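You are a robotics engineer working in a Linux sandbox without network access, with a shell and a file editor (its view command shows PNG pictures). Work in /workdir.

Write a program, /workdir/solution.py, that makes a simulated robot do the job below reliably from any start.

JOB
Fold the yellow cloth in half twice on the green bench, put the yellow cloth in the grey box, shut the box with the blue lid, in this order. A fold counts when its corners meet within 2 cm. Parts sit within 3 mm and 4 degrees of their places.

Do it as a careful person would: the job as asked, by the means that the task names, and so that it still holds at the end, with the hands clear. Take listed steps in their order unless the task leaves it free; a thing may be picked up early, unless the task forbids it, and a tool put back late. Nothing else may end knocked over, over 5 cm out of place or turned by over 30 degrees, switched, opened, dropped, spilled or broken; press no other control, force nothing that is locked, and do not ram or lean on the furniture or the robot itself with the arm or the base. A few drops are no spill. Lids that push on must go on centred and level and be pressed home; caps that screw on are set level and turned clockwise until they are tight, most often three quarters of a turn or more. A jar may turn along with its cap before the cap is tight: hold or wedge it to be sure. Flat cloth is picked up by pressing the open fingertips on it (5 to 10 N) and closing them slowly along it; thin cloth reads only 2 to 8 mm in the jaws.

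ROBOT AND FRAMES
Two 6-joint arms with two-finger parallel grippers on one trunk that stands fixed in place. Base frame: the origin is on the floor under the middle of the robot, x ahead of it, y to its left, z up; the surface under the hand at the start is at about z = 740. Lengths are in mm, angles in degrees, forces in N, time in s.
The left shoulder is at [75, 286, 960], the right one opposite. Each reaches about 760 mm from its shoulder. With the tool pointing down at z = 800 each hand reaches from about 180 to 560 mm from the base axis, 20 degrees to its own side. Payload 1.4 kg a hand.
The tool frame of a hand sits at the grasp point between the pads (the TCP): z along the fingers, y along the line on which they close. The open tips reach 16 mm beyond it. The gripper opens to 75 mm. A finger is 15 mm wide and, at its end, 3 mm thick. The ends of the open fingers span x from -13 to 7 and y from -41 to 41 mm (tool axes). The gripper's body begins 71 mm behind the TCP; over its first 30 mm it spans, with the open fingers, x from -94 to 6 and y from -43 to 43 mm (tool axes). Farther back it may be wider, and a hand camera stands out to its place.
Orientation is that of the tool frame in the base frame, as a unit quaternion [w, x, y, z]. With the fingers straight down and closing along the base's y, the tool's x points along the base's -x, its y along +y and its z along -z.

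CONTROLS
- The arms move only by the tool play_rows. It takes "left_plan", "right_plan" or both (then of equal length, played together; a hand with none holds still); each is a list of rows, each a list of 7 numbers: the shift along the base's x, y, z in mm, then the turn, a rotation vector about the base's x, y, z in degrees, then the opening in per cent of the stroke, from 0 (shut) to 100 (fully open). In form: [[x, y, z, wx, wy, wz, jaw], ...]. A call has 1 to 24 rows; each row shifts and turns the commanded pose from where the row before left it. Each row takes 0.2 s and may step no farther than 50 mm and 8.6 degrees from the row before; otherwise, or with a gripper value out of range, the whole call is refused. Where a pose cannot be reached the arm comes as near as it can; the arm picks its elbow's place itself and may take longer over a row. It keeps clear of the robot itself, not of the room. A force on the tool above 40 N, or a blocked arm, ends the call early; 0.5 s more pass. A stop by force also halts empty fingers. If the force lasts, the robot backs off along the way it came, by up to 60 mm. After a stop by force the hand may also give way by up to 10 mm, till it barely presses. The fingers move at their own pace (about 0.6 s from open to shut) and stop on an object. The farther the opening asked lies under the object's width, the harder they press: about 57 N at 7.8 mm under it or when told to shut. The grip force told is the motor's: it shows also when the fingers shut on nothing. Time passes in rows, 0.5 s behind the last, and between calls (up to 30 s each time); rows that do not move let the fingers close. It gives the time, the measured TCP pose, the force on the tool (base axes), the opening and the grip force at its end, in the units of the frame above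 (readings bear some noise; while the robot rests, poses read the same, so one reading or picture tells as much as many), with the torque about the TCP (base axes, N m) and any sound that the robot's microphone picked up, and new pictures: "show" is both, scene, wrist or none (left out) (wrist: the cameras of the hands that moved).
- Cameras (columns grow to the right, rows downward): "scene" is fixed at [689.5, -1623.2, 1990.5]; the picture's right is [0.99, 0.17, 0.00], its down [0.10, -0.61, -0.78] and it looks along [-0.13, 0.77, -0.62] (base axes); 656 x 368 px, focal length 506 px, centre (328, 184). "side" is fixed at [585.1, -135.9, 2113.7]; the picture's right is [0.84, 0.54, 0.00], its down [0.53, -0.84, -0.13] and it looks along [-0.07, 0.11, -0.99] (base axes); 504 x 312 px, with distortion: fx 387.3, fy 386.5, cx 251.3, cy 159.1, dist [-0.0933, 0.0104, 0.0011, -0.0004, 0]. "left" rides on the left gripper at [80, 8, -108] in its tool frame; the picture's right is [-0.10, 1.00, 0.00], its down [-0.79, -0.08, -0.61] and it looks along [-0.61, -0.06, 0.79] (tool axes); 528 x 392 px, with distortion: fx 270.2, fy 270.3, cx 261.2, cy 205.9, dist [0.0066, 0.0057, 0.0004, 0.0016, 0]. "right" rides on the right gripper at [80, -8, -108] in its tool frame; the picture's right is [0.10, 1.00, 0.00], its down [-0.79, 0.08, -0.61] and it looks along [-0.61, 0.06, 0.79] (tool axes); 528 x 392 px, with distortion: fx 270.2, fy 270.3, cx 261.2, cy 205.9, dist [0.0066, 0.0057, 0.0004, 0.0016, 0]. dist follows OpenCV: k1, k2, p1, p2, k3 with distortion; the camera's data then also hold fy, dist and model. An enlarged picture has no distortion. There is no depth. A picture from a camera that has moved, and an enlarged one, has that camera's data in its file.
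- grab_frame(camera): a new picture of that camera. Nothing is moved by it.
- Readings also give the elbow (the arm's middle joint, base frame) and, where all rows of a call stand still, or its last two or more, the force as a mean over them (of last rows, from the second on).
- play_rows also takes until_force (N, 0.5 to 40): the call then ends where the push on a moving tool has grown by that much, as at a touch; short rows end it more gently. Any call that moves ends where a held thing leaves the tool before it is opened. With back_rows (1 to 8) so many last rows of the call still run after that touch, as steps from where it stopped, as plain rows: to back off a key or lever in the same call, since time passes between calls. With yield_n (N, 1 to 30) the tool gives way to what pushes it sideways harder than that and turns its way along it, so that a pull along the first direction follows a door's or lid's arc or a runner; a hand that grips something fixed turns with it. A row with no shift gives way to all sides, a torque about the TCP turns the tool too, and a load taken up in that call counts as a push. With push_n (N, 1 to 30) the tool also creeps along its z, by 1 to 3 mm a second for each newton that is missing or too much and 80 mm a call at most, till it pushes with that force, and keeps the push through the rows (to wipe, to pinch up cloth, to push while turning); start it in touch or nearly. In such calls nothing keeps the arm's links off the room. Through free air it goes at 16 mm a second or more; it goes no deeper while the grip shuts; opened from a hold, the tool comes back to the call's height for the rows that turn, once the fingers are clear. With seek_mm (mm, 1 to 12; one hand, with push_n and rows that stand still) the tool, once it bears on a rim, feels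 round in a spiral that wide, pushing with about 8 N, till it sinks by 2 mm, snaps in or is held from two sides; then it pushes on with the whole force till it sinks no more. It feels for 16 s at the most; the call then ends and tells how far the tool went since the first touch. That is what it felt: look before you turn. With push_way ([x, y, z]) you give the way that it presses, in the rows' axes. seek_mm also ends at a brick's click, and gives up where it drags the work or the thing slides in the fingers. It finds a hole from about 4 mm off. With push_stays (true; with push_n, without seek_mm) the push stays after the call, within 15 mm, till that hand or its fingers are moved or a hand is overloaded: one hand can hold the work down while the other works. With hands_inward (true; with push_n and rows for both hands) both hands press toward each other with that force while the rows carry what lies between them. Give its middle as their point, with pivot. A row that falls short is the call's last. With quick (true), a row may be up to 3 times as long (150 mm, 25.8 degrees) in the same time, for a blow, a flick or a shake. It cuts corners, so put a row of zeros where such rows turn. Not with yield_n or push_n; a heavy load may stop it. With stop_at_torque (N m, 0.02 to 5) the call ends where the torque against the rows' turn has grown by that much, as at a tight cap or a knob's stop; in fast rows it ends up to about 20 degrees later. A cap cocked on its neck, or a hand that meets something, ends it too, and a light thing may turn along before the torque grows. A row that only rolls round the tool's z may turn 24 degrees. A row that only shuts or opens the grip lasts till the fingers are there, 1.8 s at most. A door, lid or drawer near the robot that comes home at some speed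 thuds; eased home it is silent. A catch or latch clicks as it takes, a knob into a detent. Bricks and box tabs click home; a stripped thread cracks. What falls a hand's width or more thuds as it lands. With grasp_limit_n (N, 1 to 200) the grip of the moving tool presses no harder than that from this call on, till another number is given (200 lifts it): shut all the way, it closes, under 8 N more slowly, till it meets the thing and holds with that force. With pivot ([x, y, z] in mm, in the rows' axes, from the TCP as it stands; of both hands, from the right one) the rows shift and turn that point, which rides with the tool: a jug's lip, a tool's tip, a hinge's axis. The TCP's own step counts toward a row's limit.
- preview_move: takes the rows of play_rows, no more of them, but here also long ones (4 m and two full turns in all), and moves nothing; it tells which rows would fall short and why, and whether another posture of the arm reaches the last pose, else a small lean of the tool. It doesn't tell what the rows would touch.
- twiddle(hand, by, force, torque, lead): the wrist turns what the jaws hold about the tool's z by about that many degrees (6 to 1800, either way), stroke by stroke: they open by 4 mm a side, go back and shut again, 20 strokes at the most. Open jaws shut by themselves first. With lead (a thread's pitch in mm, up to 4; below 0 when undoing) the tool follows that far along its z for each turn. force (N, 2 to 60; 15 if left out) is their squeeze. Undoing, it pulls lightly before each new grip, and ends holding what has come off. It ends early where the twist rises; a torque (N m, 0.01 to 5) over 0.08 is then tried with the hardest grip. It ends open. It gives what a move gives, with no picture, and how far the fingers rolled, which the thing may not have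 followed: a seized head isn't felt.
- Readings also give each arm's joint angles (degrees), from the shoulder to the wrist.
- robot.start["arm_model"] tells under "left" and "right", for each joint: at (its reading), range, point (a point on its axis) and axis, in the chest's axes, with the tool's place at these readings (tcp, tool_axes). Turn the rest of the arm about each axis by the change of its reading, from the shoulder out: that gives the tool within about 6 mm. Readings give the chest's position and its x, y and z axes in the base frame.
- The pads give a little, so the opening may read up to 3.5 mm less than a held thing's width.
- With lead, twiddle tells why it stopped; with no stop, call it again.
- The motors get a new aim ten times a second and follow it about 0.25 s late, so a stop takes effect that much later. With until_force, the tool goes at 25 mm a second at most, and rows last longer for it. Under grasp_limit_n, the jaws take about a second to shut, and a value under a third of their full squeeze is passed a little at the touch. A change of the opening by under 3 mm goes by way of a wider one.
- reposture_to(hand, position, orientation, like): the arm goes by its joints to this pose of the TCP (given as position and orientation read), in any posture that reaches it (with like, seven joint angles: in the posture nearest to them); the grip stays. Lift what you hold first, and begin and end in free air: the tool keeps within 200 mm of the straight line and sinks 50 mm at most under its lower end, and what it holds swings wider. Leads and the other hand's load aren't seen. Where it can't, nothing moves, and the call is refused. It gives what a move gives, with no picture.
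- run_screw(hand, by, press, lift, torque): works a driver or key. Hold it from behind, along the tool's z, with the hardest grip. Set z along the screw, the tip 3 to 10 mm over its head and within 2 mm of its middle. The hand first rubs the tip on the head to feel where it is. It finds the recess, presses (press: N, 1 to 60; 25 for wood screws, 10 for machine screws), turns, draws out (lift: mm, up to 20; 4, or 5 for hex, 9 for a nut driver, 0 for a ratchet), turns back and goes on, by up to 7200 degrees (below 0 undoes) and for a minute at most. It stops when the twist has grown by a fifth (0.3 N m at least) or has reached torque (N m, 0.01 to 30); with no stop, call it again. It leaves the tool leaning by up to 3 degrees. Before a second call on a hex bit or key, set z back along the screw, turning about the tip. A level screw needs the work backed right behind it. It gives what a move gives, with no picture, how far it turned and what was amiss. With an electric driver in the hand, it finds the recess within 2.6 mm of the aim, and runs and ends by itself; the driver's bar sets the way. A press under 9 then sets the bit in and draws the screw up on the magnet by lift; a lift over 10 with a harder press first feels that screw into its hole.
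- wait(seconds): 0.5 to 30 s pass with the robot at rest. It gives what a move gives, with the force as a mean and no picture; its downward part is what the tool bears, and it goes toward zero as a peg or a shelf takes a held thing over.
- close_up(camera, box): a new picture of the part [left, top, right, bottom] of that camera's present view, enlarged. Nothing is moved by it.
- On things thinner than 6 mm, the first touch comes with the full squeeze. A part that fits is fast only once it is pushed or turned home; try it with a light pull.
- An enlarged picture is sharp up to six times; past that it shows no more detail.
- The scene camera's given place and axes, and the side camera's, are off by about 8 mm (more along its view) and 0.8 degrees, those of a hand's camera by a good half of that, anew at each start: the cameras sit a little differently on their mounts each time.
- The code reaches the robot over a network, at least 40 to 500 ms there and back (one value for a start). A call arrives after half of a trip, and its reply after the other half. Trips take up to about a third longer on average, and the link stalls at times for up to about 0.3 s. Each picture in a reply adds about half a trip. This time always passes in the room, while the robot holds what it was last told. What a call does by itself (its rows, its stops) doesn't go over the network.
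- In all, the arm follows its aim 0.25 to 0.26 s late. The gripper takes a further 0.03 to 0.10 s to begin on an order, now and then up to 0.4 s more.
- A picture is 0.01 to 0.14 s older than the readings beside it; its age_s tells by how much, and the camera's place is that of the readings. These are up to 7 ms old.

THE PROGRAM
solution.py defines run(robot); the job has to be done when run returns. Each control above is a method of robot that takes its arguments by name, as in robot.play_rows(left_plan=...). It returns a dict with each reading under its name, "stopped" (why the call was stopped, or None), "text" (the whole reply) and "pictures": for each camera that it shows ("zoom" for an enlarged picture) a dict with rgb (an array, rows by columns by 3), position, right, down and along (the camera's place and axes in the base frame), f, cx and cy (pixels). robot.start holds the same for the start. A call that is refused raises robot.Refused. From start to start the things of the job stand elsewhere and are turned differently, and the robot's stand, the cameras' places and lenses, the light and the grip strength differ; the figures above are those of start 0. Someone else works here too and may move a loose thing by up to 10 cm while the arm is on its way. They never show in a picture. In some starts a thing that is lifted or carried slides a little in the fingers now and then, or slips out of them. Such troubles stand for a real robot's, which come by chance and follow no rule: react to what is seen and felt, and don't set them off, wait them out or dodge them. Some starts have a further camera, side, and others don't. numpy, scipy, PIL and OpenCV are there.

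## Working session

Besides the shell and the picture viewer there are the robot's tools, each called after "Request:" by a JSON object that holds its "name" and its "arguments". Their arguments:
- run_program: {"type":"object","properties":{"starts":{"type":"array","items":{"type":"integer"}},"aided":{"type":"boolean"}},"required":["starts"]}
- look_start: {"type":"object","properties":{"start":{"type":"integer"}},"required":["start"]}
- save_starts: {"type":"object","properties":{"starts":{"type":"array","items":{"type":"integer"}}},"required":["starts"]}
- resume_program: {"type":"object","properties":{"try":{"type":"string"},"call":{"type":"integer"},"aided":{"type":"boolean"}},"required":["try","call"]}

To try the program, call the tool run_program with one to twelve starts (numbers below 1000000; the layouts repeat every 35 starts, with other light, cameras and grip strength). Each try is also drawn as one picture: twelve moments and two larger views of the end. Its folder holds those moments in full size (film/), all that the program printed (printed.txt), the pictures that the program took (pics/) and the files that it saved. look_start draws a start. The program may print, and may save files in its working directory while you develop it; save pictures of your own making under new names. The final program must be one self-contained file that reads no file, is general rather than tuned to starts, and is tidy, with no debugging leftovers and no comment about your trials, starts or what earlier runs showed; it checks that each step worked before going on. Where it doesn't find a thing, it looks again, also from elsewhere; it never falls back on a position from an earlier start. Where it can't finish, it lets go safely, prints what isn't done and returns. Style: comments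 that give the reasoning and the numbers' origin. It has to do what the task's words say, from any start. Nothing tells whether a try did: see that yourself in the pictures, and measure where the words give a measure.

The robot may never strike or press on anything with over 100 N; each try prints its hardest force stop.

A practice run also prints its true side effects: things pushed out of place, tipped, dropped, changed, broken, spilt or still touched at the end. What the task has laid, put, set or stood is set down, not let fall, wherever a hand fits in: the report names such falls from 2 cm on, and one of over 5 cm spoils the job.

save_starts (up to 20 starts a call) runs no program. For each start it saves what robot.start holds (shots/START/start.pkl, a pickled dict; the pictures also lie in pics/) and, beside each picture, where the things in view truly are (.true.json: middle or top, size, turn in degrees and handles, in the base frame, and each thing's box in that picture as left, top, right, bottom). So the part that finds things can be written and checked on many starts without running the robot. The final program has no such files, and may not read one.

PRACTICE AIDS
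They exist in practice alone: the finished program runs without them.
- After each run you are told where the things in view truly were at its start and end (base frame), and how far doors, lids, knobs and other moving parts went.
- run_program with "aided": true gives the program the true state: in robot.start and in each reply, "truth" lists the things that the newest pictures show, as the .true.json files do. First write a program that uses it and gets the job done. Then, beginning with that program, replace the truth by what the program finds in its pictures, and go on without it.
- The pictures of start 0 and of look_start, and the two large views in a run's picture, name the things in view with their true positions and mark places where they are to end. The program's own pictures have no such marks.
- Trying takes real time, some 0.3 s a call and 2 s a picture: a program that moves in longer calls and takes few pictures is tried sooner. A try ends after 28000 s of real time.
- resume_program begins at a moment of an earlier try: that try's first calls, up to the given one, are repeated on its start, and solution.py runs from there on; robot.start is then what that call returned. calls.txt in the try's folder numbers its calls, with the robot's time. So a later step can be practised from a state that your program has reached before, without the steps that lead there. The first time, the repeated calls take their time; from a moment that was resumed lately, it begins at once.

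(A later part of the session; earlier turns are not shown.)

```bash
cd /workdir; cat src/a_base.py
```

```text
import math
import re
from collections import namedtuple

import cv2
import numpy as np
from scipy import ndimage
from scipy.spatial.transform import Rotation

UP = np.array([0.0, 0.0, 1.0])
AHEAD = np.array([1.0, 0.0, 0.0])
DOWN = np.diag([-1.0, 1.0, -1.0])
JOINTS = [0, 1, 3, 4, 5, 6]
STROKE = 75.0
EMPTY = 0.8
TIP = np.array([4.0, 0.0, 16.0])
APEX = np.array([7.0, 38.5, 14.0])
STIFFNESS = np.array([80.0, 80.0, 80.0, 10.0, 10.0, 10.0])
ERROR_MEAN = np.r_[np.zeros(6), 0.04, 0.06, 0.45, np.zeros(9)]
ERROR_SIGMA = np.r_[1.5, 1.5, 1.5, 3, 3, 3, 0.03, 0.04, 0.2, 4, 4, 8, 0.5, 0.5, 0.5, 15, 15, 15]
PLAY = np.array([0.2, 0.15, 0.15, 0.25, 0.25, 0.3])
EASINGS = sorted((math.hypot(tilt, twist), tilt, twist) for tilt in range(-30, 55, 5) for twist in range(0, 40, 6))
EDGE_TERMS = 5
CELL = 4.0
GRID = np.stack(np.meshgrid(np.arange(140, 900, CELL), np.arange(-640, 640, CELL), 0.0, indexing="ij"), -1)[:, :, 0]

Slab = namedtuple("Slab", "name colour half radius depth top knob")
LID = Slab("lid", "blue", 102.0, 10.0, 3.0, 9.0, 26.0)
BOX = Slab("box", "grey", 100.0, 9.0, 45.0, 45.0, 0.0)
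KNOB = 13.0
# (z, least x, greatest x, half width at the least)
HULL = [(16, -13, 7, 0), (-12, -35, 15, 10), (-40, -60, 22, 20), (-71, -94, 30, 43), (-101, -94, 105, 43)]


class Trouble(Exception):
    """A step did not work."""


def turn(degrees):
    return cv2.Rodrigues(np.radians(np.asarray(degrees, float)))[0]


def turn_vector(matrix):
    return np.degrees(Rotation.from_matrix(matrix).as_rotvec())


def unit(v):
    return np.asarray(v, float) / np.linalg.norm(v)


def heading(degrees):
    return np.array([np.cos(np.radians(degrees)), np.sin(np.radians(degrees)), 0.0])


def bearing(v):
    return np.degrees(np.arctan2(v[1], v[0]))


def wrap(degrees, period=360.0):
    return (degrees + period / 2) % period - period / 2


def hand_axes(yaw=0.0, tilt=0.0):
    return turn([0, 0, yaw]) @ turn([0, -tilt, 0]) @ DOWN


def fit(blocks, mean, sigma, scales, first=None):
    x = np.array(mean if first is None else first, float)
    weight = 1.0 / np.asarray(sigma, float) ** 2
    for scale in scales:
        normal, slope = np.diag(weight), weight * (x - mean)
        for function, index in blocks:
            part = x[index]
            miss = function(part)
            if len(miss) == 0:
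                continue
            jac = np.array([function(part + 1e-3 * e) - miss for e in np.eye(len(part))]).T / 1e-3
            trust = 1.0 / (1.0 + (miss / scale) ** 2)
            normal[np.ix_(index, index)] += jac.T @ (jac * trust[:, None])
            slope[index] += jac.T @ (trust * miss)
        x -= np.linalg.solve(normal, slope)
    return x


class Arm:
    def __init__(self, name, start):
        self.name = name
        self.side = 1 if name == "left" else -1
        model, chest = start["arm_model"][name], np.array(start["chest position"])
        self.zero = np.array(model["at"])[JOINTS]
        self.limits = np.array(model["range"])[JOINTS]
        self.points = np.array(model["point"])[JOINTS] + chest
        self.axes = np.array([unit(a) for a in np.array(model["axis"])[JOINTS]])
        self.tool = (np.array(model["tcp"]) + chest,
                     Rotation.from_matrix(np.array(model["tool_axes"]).T).as_matrix())
        self.base = self.points[0]
        place, rot, points, _ = self.chain(np.array([0, 0, 90, 90, 90, 0]))
        self.shoulder = points[1] - self.base
        self.wrist = rot.T @ (np.array([points[5][0], place[1], points[4][2]]) - place)
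        forearm = points[3] - points[2]
        self.lengths = points[2][2] - points[1][2], np.linalg.norm(forearm), points[3][2] - points[4][2]
        self.crook = math.atan2(forearm[2], forearm[0])
        self.errors = ERROR_MEAN.copy()
        self.trim = np.zeros(6)
        self.read(start)
        self.command = self.chain(self.angles)[:2]
        self.adrift = True
        self.jaw = self.width
        place, axes = camera_pose(start["pictures"][name])
        self.mount = (self.command[1].T @ (place - self.command[0]), self.command[1].T @ axes)

    def read(self, reply):
        self.angles = np.array(reply[self.name + "_joint angles"])[JOINTS]
        self.width = reply[self.name + "_gripper_width"]
        self.force = np.array(reply.get(self.name + "_mean force", reply[self.name + "_ft_force"]))

    def chain(self, angles):
        rot, shift, points, axes = np.eye(3), np.zeros(3), [], []
        for point, axis, angle in zip(self.points, self.axes, angles - self.zero):
            points.append(rot @ point + shift)
            axes.append(rot @ axis)
            rot = rot @ turn(axis * angle)
            shift = points[-1] - rot @ point
        return rot @ self.tool[0] + shift, rot @ self.tool[1], np.array(points), np.array(axes)

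    def moments(self, angles):
        place, rot, points, axes = self.chain(angles)
        masses = [(2, points[2], 9.0), (3, points[3], 8.0), (6, place + rot @ [-40, 0, -120], 12.0)]
        return np.array([sum(np.cross(at - points[j], -UP * newtons) @ axes[j] / 1000
                             for link, at, newtons in masses if link > j) for j in (1, 2, 3)])

    def slack(self, angles, errors=None, moments=None):
        errors = self.errors if errors is None else errors
        moments = self.moments(angles) if moments is None else moments
        return errors[:6] + np.r_[0, errors[6:9] * moments, 0, 0]

    def pose(self):
        place, rot = self.chain(self.angles + self.slack(self.angles))[:2]
        return place + self.errors[15:], rot

    def tip(self):
        place, rot = self.pose()
        return place + rot @ TIP

    def lens(self, errors=None):
        errors = self.errors if errors is None else errors
        return self.mount[0] + self.mount[1] @ errors[9:12], self.mount[1] @ turn(errors[12:15])

    def camera(self, angles, errors=None, moments=None, play=0.0):
        errors = self.errors if errors is None else errors
        place, rot = self.chain(angles + self.slack(angles, errors, moments) + play)[:2]
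        offset, axes = self.lens(errors)
        return place + errors[15:] + rot @ offset, rot @ axes

    def solve(self, place, rot, margin=0.0):
        wrist = place - self.errors[15:] + rot @ self.wrist - self.base
        swing = math.atan2(wrist[1], wrist[0])
        cos, sin = math.cos(swing), math.sin(swing)
        x, _, z = (np.array([[cos, sin, 0], [-sin, cos, 0], [0, 0, 1]]) @ rot).T
        pitch = math.atan2(z[0], z[2]) % (2 * math.pi)
        level = np.array([math.cos(pitch), 0, -math.sin(pitch)])
        roll = math.atan2(x @ [-z[1] * math.sin(pitch), math.hypot(z[0], z[2]), -z[1] * math.cos(pitch)], x @ level)
        upper, fore, link = self.lengths
        out = math.hypot(wrist[0], wrist[1]) - self.shoulder[0] - link * math.sin(pitch)
        high = wrist[2] - self.shoulder[2] - link * math.cos(pitch)
        bend = (out ** 2 + high ** 2 - upper ** 2 - fore ** 2) / (2 * upper * fore)
        if abs(bend) > math.cos(math.radians(3 * margin)):
            return None
        bend = math.acos(bend)
        lift = math.atan2(out, high) - math.atan2(fore * math.sin(bend), upper + fore * math.cos(bend))
        elbow = bend + self.crook
        angles = np.degrees([-self.side * swing, lift, elbow, pitch - lift - elbow,
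                             math.pi / 2 + self.side * math.asin(z[1]), -self.side * roll])
        inside = (angles > self.limits[:, 0] + margin).all() and (angles < self.limits[:, 1] - margin).all()
        return angles if inside else None

    def reaches(self, tip, rot, margin=6.0):
        place = tip - rot @ TIP
        camera, palm = place + rot @ self.mount[0] - self.base, place - 100 * rot[:, 2] - self.base
        clear = (camera[0] > 130 or camera[2] > -40) and palm[0] > 170
        return clear and self.solve(place, rot, margin) is not None

    def ease(self, tip, rot, margin=6.0):
        """The reachable axes nearest to the wanted ones, and how far they differ."""
        swing = bearing(tip - self.base)
        back = -np.sign(wrap(bearing(-rot[:, 0]) - swing))
        for cost, tilt, twist in EASINGS:
            eased = turn(heading(swing - 90) * tilt) @ turn(UP * back * twist) @ rot
            if self.reaches(tip, eased, margin):
                return eased, cost
        return rot, np.inf

    def aim(self, tip, rot):
        angles = self.solve(tip - rot @ TIP, rot)
        if angles is None:
            raise Trouble(f"the {self.name} hand cannot reach {np.round(tip)}")
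        return angles - self.slack(angles)

    def order(self, tip, rot, push=None):
        angles = self.aim(tip, rot)
        if push is not None:
            points, axes = self.chain(angles)[2:]
            angles = angles + np.degrees(np.cross(axes, tip - points) @ push / 1000 / STIFFNESS)
        return self.chain(angles + self.trim)[:2]


def camera_pose(picture):
    axes = np.c_[picture["right"], picture["down"], picture["along"]]
    return np.array(picture["position"], float), Rotation.from_matrix(axes).as_matrix()


class View:
    def __init__(self, picture, arm=None):
        self.rgb = picture["rgb"]
        self.arm = arm
        self.angles = None if arm is None else arm.angles.copy()
        self.place, self.axes = camera_pose(picture) if arm is None else arm.camera(arm.angles)
        self.focal = picture["f"]
        self.matrix = np.array([[picture["f"], 0, picture["cx"] - 0.5],
                                [0, picture.get("fy", picture["f"]), picture["cy"] - 0.5], [0, 0, 1]])
        self.dist = np.array(picture.get("dist", np.zeros(5)), float)
        hsv = cv2.cvtColor(cv2.GaussianBlur(self.rgb, (0, 0), 0.7), cv2.COLOR_RGB2HSV).astype(int)
        hue, sat, val = 2 * hsv[..., 0], hsv[..., 1], hsv[..., 2]
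        self.yellow = (hue > 32) & (hue < 70) & (sat > 145) & (val > 35)
        self.green = (hue > 80) & (hue < 190) & (sat > 45) & (val > 18)
        self.blue = (hue > 205) & (hue < 250) & (sat > 80) & (val > 40)
        self.grey = (sat < 60) & (val > 55) & ~self.green

    def rays(self, pixels):
        if len(pixels) == 0:
            return np.zeros((0, 3))
        flat = cv2.undistortPoints(np.array(pixels, float).reshape(-1, 1, 2), self.matrix, self.dist)
        return np.c_[flat.reshape(-1, 2), np.ones(len(pixels))]

    def on_level(self, pixels, z):
        rays = self.rays(pixels) @ self.axes.T
        return self.place + rays * ((z - self.place[2]) / np.minimum(rays[:, 2:], -1e-3))

    def pixels(self, points):
        local = (np.asarray(points, float).reshape(-1, 3) - self.place) @ self.axes
        flat = local[:, :2] / np.maximum(local[:, 2:], 1e-6)
        ahead = (local[:, 2] > 1) & (np.abs(flat).max(axis=1) < 1.5)
        x, y = np.where(ahead[:, None], flat, 0.0).T
        k1, k2, p1, p2, k3 = self.dist
        r2 = x * x + y * y
        radial = 1 + r2 * (k1 + r2 * (k2 + r2 * k3))
        bent = np.c_[x * radial + 2 * p1 * x * y + p2 * (r2 + 2 * x * x),
                     y * radial + p1 * (r2 + 2 * y * y) + 2 * p2 * x * y]
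        return np.where(ahead[:, None], bent * np.diag(self.matrix)[:2] + self.matrix[:2, 2], -1e4)

    def at(self, image, pixels, order=0):
        pixels = np.asarray(pixels)
        return ndimage.map_coordinates(image, [pixels[..., 1], pixels[..., 0]], order=order)

    def border(self, mask, outside, shade, every=5):
        """Sub-pixel points where the mask meets the outside mask."""
        labels, _ = ndimage.label(mask)
        mask = mask & (np.bincount(labels.ravel())[labels] > 300)
        contours = cv2.findContours(mask.astype(np.uint8), cv2.RETR_EXTERNAL, cv2.CHAIN_APPROX_NONE)[0]
        if not contours:
            return np.zeros((0, 2))
        pixels = np.vstack([c[::every, 0] for c in contours])
        pixels = pixels[((pixels > 6) & (pixels < np.array(mask.shape[::-1]) - 7)).all(axis=1)]
        slope = np.dstack(np.gradient(cv2.GaussianBlur(mask.astype(np.float32), (0, 0), 2))[::-1])
        out = -slope[pixels[:, 1], pixels[:, 0]]
        out /= np.linalg.norm(out, axis=1, keepdims=True) + 1e-9
        keep = self.at(outside, pixels + 5 * out) & self.at(outside, pixels + 3 * out)
        pixels, out = pixels[keep], out[keep]
        steps = np.arange(-4, 4.01, 0.25)
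        profile = self.at(shade, pixels[:, None] + steps[:, None] * out[:, None], 1)
        high, low = profile[:, :4].mean(axis=1), profile[:, -4:].mean(axis=1)
        share = np.clip((profile - low[:, None]) / (high - low + 1e-6)[:, None], 0, 1)
        return pixels + out * (0.25 * share.sum(axis=1) - 4.125)[:, None]

    def yellowness(self):
        return self.rgb.astype(np.float32) @ np.float32([1.0, 0.3, -0.8])

    def rim(self, mask, every=3):
        rgb = self.rgb.astype(np.float32)
        return self.border(mask, self.green, rgb @ np.float32([0.5, -1.0, 0.5]), every)

    def cloth_border(self, every=5):
        return self.border(self.yellow, self.green, self.yellowness(), every)


def finger_apexes(view):
    """Pixels of the two finger ends, each only where cloth lies behind it."""
    arm, found = view.arm, {}
    shade = view.yellowness()
    for sign in (1, -1):
        local = (APEX * [1, sign, 1] - arm.mount[0]) @ arm.mount[1]
        u, v = np.round(view.matrix @ local / local[2])[:2].astype(int)
        left, top = u - 40, v - 35
        patch, cloth = shade[top:v + 35, left:u + 40], view.yellow[top:v + 35, left:u + 40]
        if cloth.mean() < 0.3:
            continue
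        bright, dark = np.median(patch[cloth]), np.percentile(patch, 2)
        fine = cv2.resize(patch, None, fx=4, fy=4, interpolation=cv2.INTER_LINEAR)
        labels, _ = ndimage.label(fine < (bright + dark) / 2)
        lowest = labels[-1][labels[-1] > 0]
        if len(lowest) == 0:
            continue
        rows, columns = np.nonzero(labels == np.bincount(lowest).argmax())
        end = rows < rows.min() + 8
        apex = np.array([left + (columns[end].mean() + 0.5) / 4 - 0.5, top + rows.min() / 4 - 0.5])
        around = np.linspace(np.pi, 2 * np.pi, 9)
        if rows.min() > 8 and np.ptp(columns[end]) < 40 and view.at(
                view.yellow, apex + 6 * np.c_[np.cos(around), np.sin(around)]).all():
            found[sign] = apex
    return found


def outline_miss(points, corners, bows):
    nearest, miss, normals = np.full(len(points), 1e9), np.zeros(len(points)), np.zeros((len(points), 2))
    for k in range(4):
        edge = corners[(k + 1) % 4] - corners[k]
        length = np.linalg.norm(edge)
        normal = np.array([edge[1], -edge[0]]) / length
        along = (points - corners[k]) @ edge / length ** 2
        within = np.clip(along, 0, 1)
        off = (points - corners[k]) @ normal - np.sin(np.pi * np.outer(within, 1 + np.arange(EDGE_TERMS))) @ bows[k]
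        distance = np.hypot(off, (along - within) * length)
        closer = distance < nearest
        nearest[closer], miss[closer], normals[closer] = distance[closer], np.copysign(distance, off)[closer], normal
    return miss, normals


def find_cloth(views, bench):
< truncated lines 329-404 >
            place, axes = cameras[key]
            ways = rays @ axes.T
            depth = (x[8] + 1.5 - place[2]) / np.minimum(ways[:, 2], -0.05)
            off, normals = outline_miss(place[:2] + ways[:, :2] * depth[:, None],
                                        x[:8].reshape(4, 2), x[9:shape].reshape(4, -1))
            slant = np.abs(ways[:, 2]) / np.hypot(ways[:, 2], (ways[:, :2] * normals).sum(axis=1))
            return off * slant * view.focal / depth / 0.7
        return miss

    def apex_block(view, sign, ray):
        def miss(x):
            offset, axes = view.arm.lens(x)
            local = (APEX * [1, sign, 1] - offset) @ axes
            return (local[:2] / local[2] - ray[:2]) * view.focal / 0.7
        return miss

    def square(x):
        sides = np.linalg.norm(x.reshape(4, 2) - np.roll(x.reshape(4, 2), 1, axis=0), axis=1)
        return np.r_[(sides - sides.mean()) / 4, (np.linalg.norm(x[:2] - x[4:6]) - np.linalg.norm(x[2:4] - x[6:])) / 10]

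    def anchor_block(arm):
        angles = np.mean([view.angles for view in views if view.arm is arm], axis=0)
        read, moments = arm.chain(angles)[0], arm.moments(angles)
        return lambda x: (arm.chain(angles + arm.slack(angles, x, moments))[0] + x[15:] - read) / 4

    blocks += [(square, np.arange(8))] + [(anchor_block(arm), own[arm]) for arm in arms]
    for view in views:
        play = sum(map(len, mean)) + np.arange(6)
        mean.append(np.zeros(6))
        sigma.append(PLAY)
        pixels = view.cloth_border()
        near = np.linalg.norm(view.on_level(pixels, bench) - corners.mean(axis=0), axis=1) < 300
        edges.append((edge_block(view, view.rays(pixels[near]), view.arm.moments(view.angles)),
                      np.r_[np.arange(shape), own[view.arm], play]))
        blocks += [(apex_block(view, sign, view.rays([pixel])[0]), own[view.arm])
                   for sign, pixel in finger_apexes(view).items()]
    x = fit(edges + blocks, np.concatenate(mean), np.concatenate(sigma), [60, 40, 25, 15, 10, 6, 4, 3, 2, 2, 2, 2])
    for arm in arms:
        arm.errors = x[own[arm]]
    misses = [np.percentile(np.abs(f(x[i])), 75) * 0.7 if len(f(x[i])) else 0.0 for f, i in edges]
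    play = np.abs([x[i[-6:]] / PLAY for _, i in edges]).max()
    note("calibrate", x[8], np.round(misses, 2).tolist(), play, len(blocks) - 3)  #D
    return Sheet(np.c_[x[:8].reshape(4, 2), np.full(4, x[8])], x[9:shape].reshape(4, -1)), max(misses) < 1.5 and play < 4


def spot_slab(views, slab, height):
    """Rough pose of the box or lid: a square rimmed with its colour, with green all round it."""
    counts = np.zeros((3, GRID[..., 0].size))
    for view in views:
        pixels = view.pixels(GRID + UP * height)
        counts += [view.at(mask, pixels) for mask in (getattr(view, slab.colour), view.yellow, view.green)]
    seen = counts.sum(axis=0).reshape(GRID.shape[:2]) > 0
    own, yellow, green = (counts / (counts.sum(axis=0) + 1e-6)).reshape(3, *GRID.shape[:2]).astype(np.float32)
    reach = np.arange(-38, 39) * CELL
    offsets = np.stack(np.meshgrid(reach, reach, 0.0, indexing="ij"), -1)[:, :, 0]
    best = 0.0, None
    for yaw in range(-42, 48, 6):
        out = np.abs(offsets @ turn(UP * yaw)).max(axis=-1) - slab.half
        score = 1.0
        for share, low, high in ((own + yellow, -slab.half - 1, -2), (own, -18, -2), (green + 0.4 * ~seen, 2, 18)):
            zone = ((out > low) & (out < high)).astype(np.float32)
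            score = score * cv2.filter2D(share.astype(np.float32), -1, zone / zone.sum(), borderType=cv2.BORDER_CONSTANT)
        if score.max() > best[0]:
            best = score.max(), (GRID.reshape(-1, 3)[score.argmax()] + UP * height, turn(UP * yaw))
    note("spot", slab.name, best[0], best[1] and (best[1][0], bearing(best[1][1][:, 0])))  #D
    return best[1] if best[0] > 0.25 else None


def trace_slab(views, slab, guess, sigma, gate=25.0):
    """Fits the silhouette; gives the pose and how many of the four sides were seen to fit."""
    rays = [view.rays(view.rim(getattr(view, slab.colour))) @ view.axes.T for view in views]
    eyes = np.vstack([np.tile(view.place, (len(own), 1)) for view, own in zip(views, rays)])
    rays = np.vstack(rays)
    steep = rays[:, 2] < -0.3
    eyes, rays = eyes[steep], rays[steep]

    def pose(x):
        return guess[0] + x[:3], turn(x[3:]) @ guess[1]

    def grazes(x):
        place, rot = pose(x)
        start, way = (eyes - place) @ rot, rays @ rot
        depth = (np.linspace(0, -slab.depth, 2 + int(slab.depth / 6)) - start[:, 2:]) / way[:, 2:]
        points = start[:, None, :2] + way[:, None, :2] * depth[..., None]
        corner = np.abs(points) - (slab.half - slab.radius)
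        out = np.linalg.norm(np.maximum(corner, 0), axis=-1) + np.minimum(corner.max(axis=-1), 0) - slab.radius
        return out.min(axis=1), points[np.arange(len(out)), out.argmin(axis=1)]

    near = np.abs(grazes(np.zeros(6))[0]) < gate
    eyes, rays = eyes[near], rays[near]
    x = fit([(lambda x: grazes(x)[0], np.arange(6))], np.zeros(6), sigma, [15, 10, 6, 3, 2, 1, 1, 0.7])
    out, points = grazes(x)
    points = points[np.abs(out) < 1.5]
    sides = np.bincount(np.round(np.arctan2(points[:, 1], points[:, 0]) / (np.pi / 2)).astype(int) % 4, minlength=4)
    note("trace", slab.name, pose(x)[0], turn_vector(pose(x)[1]), sides, len(out), np.round(np.median(np.abs(out)), 2) if len(out) else None)  #D
    return pose(x), int((sides >= 10).sum())


def between(a, b, t):
    return a[0] + t * (b[0] - a[0]), turn(t * turn_vector(b[1] @ a[1].T)) @ a[1]


def viewpoint(arm, target, distance, yaw, tilt=0.0, ahead=22.0):
    """A pose from which the hand camera sees the target, `ahead` degrees off the tool's z."""
    for extra in range(0, 60, 5):
        rot = turn(heading(bearing(target - arm.base) - 90) * extra) @ hand_axes(yaw, tilt)
        sight = rot @ [-np.sin(np.radians(ahead)), 0, np.cos(np.radians(ahead))]
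        tip = target - distance * sight + rot @ (TIP - arm.mount[0])
        if arm.reaches(tip, rot):
            return tip, rot
    return None


class Rig:
    def __init__(self, robot):
        self.robot = robot
        self.left, self.right = self.arms = [Arm(name, robot.start) for name in ("left", "right")]
        self.fixed = [name for name in ("scene", "side") if name in robot.start["pictures"]]
        self.bench = 740.0
        self.reply = robot.start
        self.free = np.zeros(GRID.shape[:2], bool)
        self.places = {"cloth": None, "box": None, "lid": None}

    def play(self, commands, jaws=None, **options):
        """commands: arm -> list of commanded poses, one for each row."""
        count, done = len(next(iter(commands.values()))), 0
        while done < count:
            part, plans = range(done, min(done + 24, count)), {}
            for arm, poses in commands.items():
                rows = plans[arm.name + "_plan"] = []
                for k in part:
                    arm.jaw = arm.jaw if jaws is None else jaws[k]
                    step = np.r_[poses[k][0] - arm.command[0], turn_vector(poses[k][1] @ arm.command[1].T)]
                    step /= max(1.0, np.linalg.norm(step[:3]) / 49, np.linalg.norm(step[3:]) / 8.5)
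                    rows.append([*step.tolist(), float(np.clip(100 * arm.jaw / STROKE, 0, 100))])
                    arm.command = arm.command[0] + step[:3], turn(step[3:]) @ arm.command[1]
            self.reply = self.robot.play_rows(**plans, **options)
            for arm in self.arms:
                arm.read(self.reply)
            stopped, done = self.reply["stopped"] or "", part.stop
            if stopped or "out of reach" in self.reply["text"]:
                note("STOPPED", self.reply["time_s"], [k.replace("out of reach, approached as far as the arm can","short")[:105] for k in self.reply["text"].split("\n") if not re.match("(left|right|chest|time)[_ ][a-z_ ]*:|stops so|.*joints allow", k)], [a.width for a in commands])  #D
                for arm in commands:
                    if stopped or arm.name + " hand out of reach" in self.reply["text"]:
                        arm.command, arm.adrift = arm.chain(arm.angles)[:2], True
                row = re.search(r"row (\d+)", stopped)
                if not (row and "left the tool" in stopped and all(arm.width > EMPTY for arm in commands)):
                    return False
                done = min(part.start + int(row.group(1)), count - 1)
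        return True

    def follow(self, tracks, speed, jaw=None, **options):
        """tracks: arm -> commanded poses to pass through; speed in mm/s."""
        tracks = {arm: [arm.command] + list(track) for arm, track in tracks.items()}
        cost = np.max([[max(np.linalg.norm(b[0] - a[0]) / (0.2 * speed),
                            np.linalg.norm(turn_vector(b[1] @ a[1].T)) / min(8.0, 0.1 * speed), 1e-6)
                        for a, b in zip(track, track[1:])] for track in tracks.values()], axis=0)
        marks = np.r_[0, np.cumsum(cost)]
        pace = np.ones(int(np.ceil(marks[-1])) + 1)
        pace[0] = pace[-1] = 0.5
        where = np.interp(np.cumsum(pace) / pace.sum() * marks[-1], marks, np.arange(len(marks)))
        legs = np.minimum(where.astype(int), len(cost) - 1)
        commands = {arm: [between(track[k], track[k + 1], w - k) for k, w in zip(legs, where)]
                    for arm, track in tracks.items()}
        return self.play(commands, None if jaw is None else [jaw] * len(where), **options)

    def move(self, stations, speed=100.0, jaw=None):
        """stations: a list of dicts arm -> (tip, axes), passed in straight lines."""
        if not self.follow({arm: [arm.order(*poses[arm]) for poses in stations] for arm in stations[0]}, speed, jaw):
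            raise Trouble("a move was cut short")

    def travel(self, goals, jaw=None):
        tracks = {}
        for arm, (tip, rot) in goals.items():
            arm.trim = np.zeros(6)
            goal = arm.aim(tip, rot)
            track = [arm.chain(arm.angles + t * (goal - arm.angles))[:2] for t in np.linspace(0, 1, 9)]
            floor = min(track[0][0][2], track[-1][0][2])
            tracks[arm] = [(place + UP * max(0.0, floor - place[2]), axes) for place, axes in track[1:]]
        if not self.follow(tracks, 220.0, jaw):
            return False
        for arm in goals:
            if arm.adrift:
                self.anchor(arm)
        return True

    def allows(self, stations):
        """Asks the robot whether it would pass these stations clear of itself."""
        plans = {}
        for arm in stations[0]:
            if any(arm.solve(poses[arm][0] - poses[arm][1] @ TIP, poses[arm][1]) is None for poses in stations):
                return False
            track = [arm.command] + [arm.order(*poses[arm]) for poses in stations]
            plans[arm.name + "_plan"] = [[*(b[0] - a[0]).tolist(), *turn_vector(b[1] @ a[1].T).tolist(), min(100.0, 100 * arm.jaw / STROKE)]
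                                         for a, b in zip(track, track[1:])]
        text = self.robot.preview_move(**plans)["text"]
        if "fall short" in text: note("preview", text[:150])  #D
        return "fall short" not in text

    def anchor(self, arm):
        x, y, z, w = Rotation.from_matrix(arm.command[1]).as_quat()
        try:
            self.reply = self.robot.reposture_to(hand=arm.name, position=arm.command[0].tolist(), orientation=[w, x, y, z],
                                                 like=self.reply[arm.name + "_joint angles"])
        except self.robot.Refused:
            return
        arm.read(self.reply)
        arm.adrift = False

    def settle(self, poses, tolerance=1.0):
        for _ in range(3):
            off = {arm: pose for arm, pose in poses.items()
                   if np.linalg.norm((arm.tip() - pose[0]) * [1, 1, 0.5]) > tolerance
                   or np.linalg.norm(turn_vector(arm.pose()[1] @ pose[1].T)) > 0.5 * tolerance}
            if not off:
                break
            for arm, pose in off.items():
                arm.trim = np.clip(arm.trim + 0.8 * (arm.aim(*pose) - arm.angles), -2, 2)
            self.play({arm: [arm.order(*pose)] * 2 for arm, pose in off.items()})
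        show(self, "settled", list(poses), poses)  #D

    def press(self, poses, force):
        tracks = {arm: [arm.order(tip - UP, rot), arm.order(tip, rot, -force * UP)] for arm, (tip, rot) in poses.items()}
        if not self.follow(tracks, 40.0):
            raise Trouble("the hand met something on its way down")

    def hold(self, arms, jaws):
        return self.play({arm: [arm.command] * len(jaws) for arm in arms}, jaws)

    def home(self, arm):
        return np.array([280.0, arm.side * 330.0, self.bench + 220]), hand_axes()

    def look(self, arm):
        return View(self.robot.grab_frame(camera=arm.name)["pictures"][arm.name], arm)

    def look_fixed(self):
        return [View(self.robot.grab_frame(camera=name)["pictures"][name]) for name in self.fixed]

    def chart(self, views):
        free, taken = False, False
        for view in views:
            pixels = view.pixels(GRID + UP * self.bench)
            free = free | view.at(view.green | view.yellow, pixels)
            taken = taken | view.at(view.blue | view.grey, pixels)
        self.free = np.where(free | taken, free, self.free.ravel()).reshape(self.free.shape)

    def room(self):
        """A function: how far points lie inside the free part of the bench (below 0: outside)."""
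        free = ndimage.binary_closing(self.free, iterations=2)
        depth = CELL * (ndimage.distance_transform_edt(free) - ndimage.distance_transform_edt(~free))
        return lambda points: ndimage.map_coordinates(depth, ((points - GRID[0, 0])[:, :2] / CELL).T, order=1, mode="nearest")

    def gap(self, points):
        """How near the points come to the box, the lid or its knob."""
        least = np.inf
        for slab in (BOX, LID):
            pose = self.places[slab.name]
            if pose is not None:
                local = (points - pose[0]) @ pose[1]
                for half, top in ((slab.half, 0.0), (KNOB, slab.knob)):
                    out = np.c_[np.abs(local[:, :2]) - half, local[:, 2] - top]
                    least = min(least, (np.linalg.norm(np.maximum(out, 0), axis=1) + np.minimum(out.max(axis=1), 0)).min())
        return least


def hull(stations, jaw):
    """Points on the outside of the hands at these stations."""
    local = np.array([(x, sign * max(half, jaw / 2 + 4), z) for z, low, high, half in HULL
                      for x in np.linspace(low, high, 5) for sign in (-1, 0, 1)]) - TIP
    return np.vstack([tip + local @ rot.T for poses in stations for tip, rot in poses.values()])


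def eased(poses):
    return {arm: (tip, arm.ease(tip, rot)[0]) for arm, (tip, rot) in poses.items()}


def shifted(poses, shift):
    return {arm: (tip + shift, rot) for arm, (tip, rot) in poses.items()}


def raised(poses, height):
    return eased(shifted(poses, UP * height))
```

```bash
cd /workdir; sed -n 326,406p src/a_base.py; cat src/b_job.py
```

```text
def find_cloth(views, bench):
    """Rough corners, anticlockwise, from a vote of all views on a grid over the bench."""
    votes = 0
    for view in views:
        pixels = view.pixels(GRID + UP * bench)
        votes = votes + view.at(view.yellow, pixels).astype(int) - view.at(view.green, pixels)
    labels, count = ndimage.label(ndimage.binary_opening(votes.reshape(GRID.shape[:2]) > 0, iterations=2))
    if count == 0:
        return None
    cells = GRID[labels == 1 + np.bincount(labels.ravel())[1:].argmax()][:, :2]
    corners = cv2.boxPoints(cv2.minAreaRect(cells.astype(np.float32))).astype(float)
    corners = corners[np.argsort([bearing(c) for c in corners - corners.mean(axis=0)])]
    return np.c_[corners, np.full(4, bench)]


class Sheet:
    """The outline of the cloth as it lies: four corners, anticlockwise, and four wavy edges."""

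    def __init__(self, corners, bows):
        self.corners, self.bows = corners, bows
        self.middle = corners.mean(axis=0)
        self.edges = np.roll(corners, -1, axis=0) - corners
        self.lengths = np.linalg.norm(self.edges, axis=1)
        self.normals = np.cross(self.edges, UP) / self.lengths[:, None]

    def facing(self, way):
        return int(np.argmax(self.normals @ way))

    def on_edge(self, k, share=0.5):
        bow = self.bows[k] @ np.sin(np.pi * share * (1 + np.arange(EDGE_TERMS)))
        return self.corners[k] + share * self.edges[k] + bow * self.normals[k]


def trace_sheet(views, bench, thickness, guess=None):
    corners = find_cloth(views, bench) if guess is None else guess
    if corners is None:
        return None
    points, weights = [], []
    for view in views:
        seen = view.on_level(view.cloth_border(4), bench + 2)
        sight = seen - view.place
        normals = outline_miss(seen[:, :2], corners[:, :2], np.zeros((4, EDGE_TERMS)))[1]
        slope = (sight[:, :2] * normals).sum(axis=1) / -sight[:, 2]
        hidden = thickness * np.maximum(slope, 0)
        points.append(seen[:, :2] - normals * hidden[:, None] / 2)
        weights.append(1 / np.hypot(np.linalg.norm(sight, axis=1) / 250 * np.hypot(1, slope), hidden / 2))
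    points, weights = np.vstack(points), np.concatenate(weights)
    near = np.abs(outline_miss(points, corners[:, :2], np.zeros((4, EDGE_TERMS)))[0]) < 45
    points, weights = points[near], weights[near]

    def miss(x):
        return outline_miss(points, x[:8].reshape(4, 2), x[8:].reshape(4, -1))[0] * weights

    x = fit([(miss, np.arange(8 + 4 * EDGE_TERMS))], np.r_[corners[:, :2].ravel(), np.zeros(4 * EDGE_TERMS)],
            np.r_[np.full(8, 10.0), np.tile(4.0 / (1 + np.arange(EDGE_TERMS)), 4)], [20, 10, 6, 4, 3, 3])
    sheet = Sheet(np.c_[x[:8].reshape(4, 2), np.full(4, bench)], x[8:].reshape(4, -1))
    sheet.points = points
    return sheet


def calibrate(arms, views, corners, bench, bench_sigma=3.0):
    shape = 9 + 4 * EDGE_TERMS
    mean = [np.r_[corners[:, :2].ravel(), bench, np.zeros(4 * EDGE_TERMS)]]
    sigma = [np.r_[np.full(8, 50.0), bench_sigma, np.tile(10.0 / (1 + np.arange(EDGE_TERMS)), 4)]]
    own, blocks, edges = {}, [], []
    for arm in arms:
        own[arm] = sum(map(len, mean)) + np.arange(len(ERROR_MEAN))
        mean.append(ERROR_MEAN)
        sigma.append(ERROR_SIGMA)

    def edge_block(view, rays, moments):
        cameras = {}

        def miss(x):
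            key = x[shape:].tobytes()
            if key not in cameras:
                cameras[key] = view.arm.camera(view.angles, x[shape:-6], moments, x[-6:])
            place, axes = cameras[key]
            ways = rays @ axes.T

# (forward, outward, distance, yaw, tilt, ahead)
SURVEY = [(0, 120, 380, -10, 0, 18), (0, 120, 330, -95, 0, 20), (60, 130, 260, 45, -10, 15),
          (40, 90, 230, -25, 20, 31), (-90, 160, 260, -50, 0, 15)]
SEARCH = [(400, 150), (600, 150), (400, 400), (600, 400)]


def view_from(rig, goals):
    goals = {arm: goal for arm, goal in goals.items() if goal is not None}
    if goals:
        rig.travel(goals, STROKE)
    return [rig.look(arm) for arm in goals]


def search(rig, finder):
    """Looks all over the bench till the finder gives something."""
    views = rig.look_fixed()
    for x, y in SEARCH:
        found = finder(views)
        if found is not None:
            return found
        views += view_from(rig, {arm: viewpoint(arm, np.array([x, arm.side * y, rig.bench]), 400, 0) for arm in rig.arms})
    return finder(views)


def note_slabs(rig, views):
    rig.chart(views)
    for slab in (BOX, LID):
        rig.places[slab.name] = spot_slab(views, slab, rig.bench + slab.top) or rig.places[slab.name]


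def survey(rig):
    for _ in range(3):
        corners = search(rig, lambda views: find_cloth(views, rig.bench))
        if corners is None:
            raise Trouble("the cloth is not to be seen")
        views = []
        for forward, outward, distance, yaw, tilt, ahead in SURVEY:
            views += view_from(rig, {arm: viewpoint(arm, corners.mean(axis=0) + [forward, arm.side * outward, 0],
                                                    distance, arm.side * yaw, tilt, ahead) for arm in rig.arms})
        corners = find_cloth(views, rig.bench)
        if corners is None:
            continue
        sheet, agreed = calibrate(rig.arms, views, corners, rig.bench)
        if agreed:
            rig.bench = sheet.middle[2]
            for view in views:
                view.place, view.axes = view.arm.camera(view.angles)
            note_slabs(rig, views)
            rig.places["cloth"] = sheet.middle
            return sheet
        for arm in rig.arms:
            arm.errors = ERROR_MEAN.copy()
    raise Trouble("the pictures of the cloth do not agree")


def inspect(rig, thickness):
    for _ in range(3):
        middle = rig.places["cloth"]
        views = view_from(rig, {arm: viewpoint(arm, middle + [0, arm.side * 120, 0], 350, -65 * arm.side, ahead=19) for arm in rig.arms})
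        note_slabs(rig, views)
        sheet = trace_sheet(views, rig.bench, thickness)
        if sheet is None:
            corners = search(rig, lambda views: find_cloth(views, rig.bench))
            if corners is None:
                break
            rig.places["cloth"] = corners.mean(axis=0)
            continue
        rig.places["cloth"] = sheet.middle
        note("inspect", np.round(sheet.corners[:, :2]).tolist(), sheet.lengths); draw(rig, views, sheet, "inspect")  #D
        if np.linalg.norm(sheet.middle - middle) < 50:
            return sheet
    raise Trouble("the cloth is not to be seen")


def locate(rig, slab, arm, height=None):
    """The box or lid as one hand's camera sees it from above."""
    height = rig.bench + slab.top if height is None else height
    for _ in range(4):
        guess = rig.places[slab.name] or search(rig, lambda views: spot_slab(views, slab, height))
        if guess is None:
            break
        views = view_from(rig, {arm: viewpoint(arm, guess[0], 310, 0, -10, 21)})
        for view in views: keep(view.rgb, "locate")  #D
        pose = rig.places[slab.name] = spot_slab(views, slab, height) if views else None
        if pose is not None and np.linalg.norm(pose[0] - guess[0]) < 40:
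            pose, sides = trace_slab(views, slab, pose, [10, 10, 1.5, 0.2, 0.2, 5])
            if sides >= 3:
                rig.chart(views)
                rig.places[slab.name] = pose
                return pose
    raise Trouble(f"the {slab.name} is not to be seen")


def lies_still(views, sheet):
    points = np.array([sheet.on_edge(k, share) - 9 * sheet.normals[k] + 2 * UP for k in range(4) for share in np.linspace(0.1, 0.9, 9)])
    return sum(view.at(view.green, view.pixels(points)).sum() for view in views) < 3


def extent(view, start, way):
    """How far the cloth reaches from a point along a way, or None where its end is hidden."""
    steps = np.arange(40, 200, 1.0)
    pixels = view.pixels(start + np.outer(steps, way))
    yellow, green = view.at(view.yellow, pixels), view.at(view.green, pixels)
    if not yellow.any():
        return None
    last = np.nonzero(yellow)[0].max()
    return steps[last] if green[last:last + 12].any() else None


def edge_shift(view, point, inward, half, height):
    """How far inward of a point the cloth's outline passes, or None where it is not seen there."""
    seen = view.on_level(view.cloth_border(1), point[2] + height) - point
    seen = seen[(np.abs(seen @ np.cross(UP, inward)) < half) & (np.abs(seen @ inward) < 16)]
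    return np.median(seen @ inward) if len(seen) >= 8 else None
```

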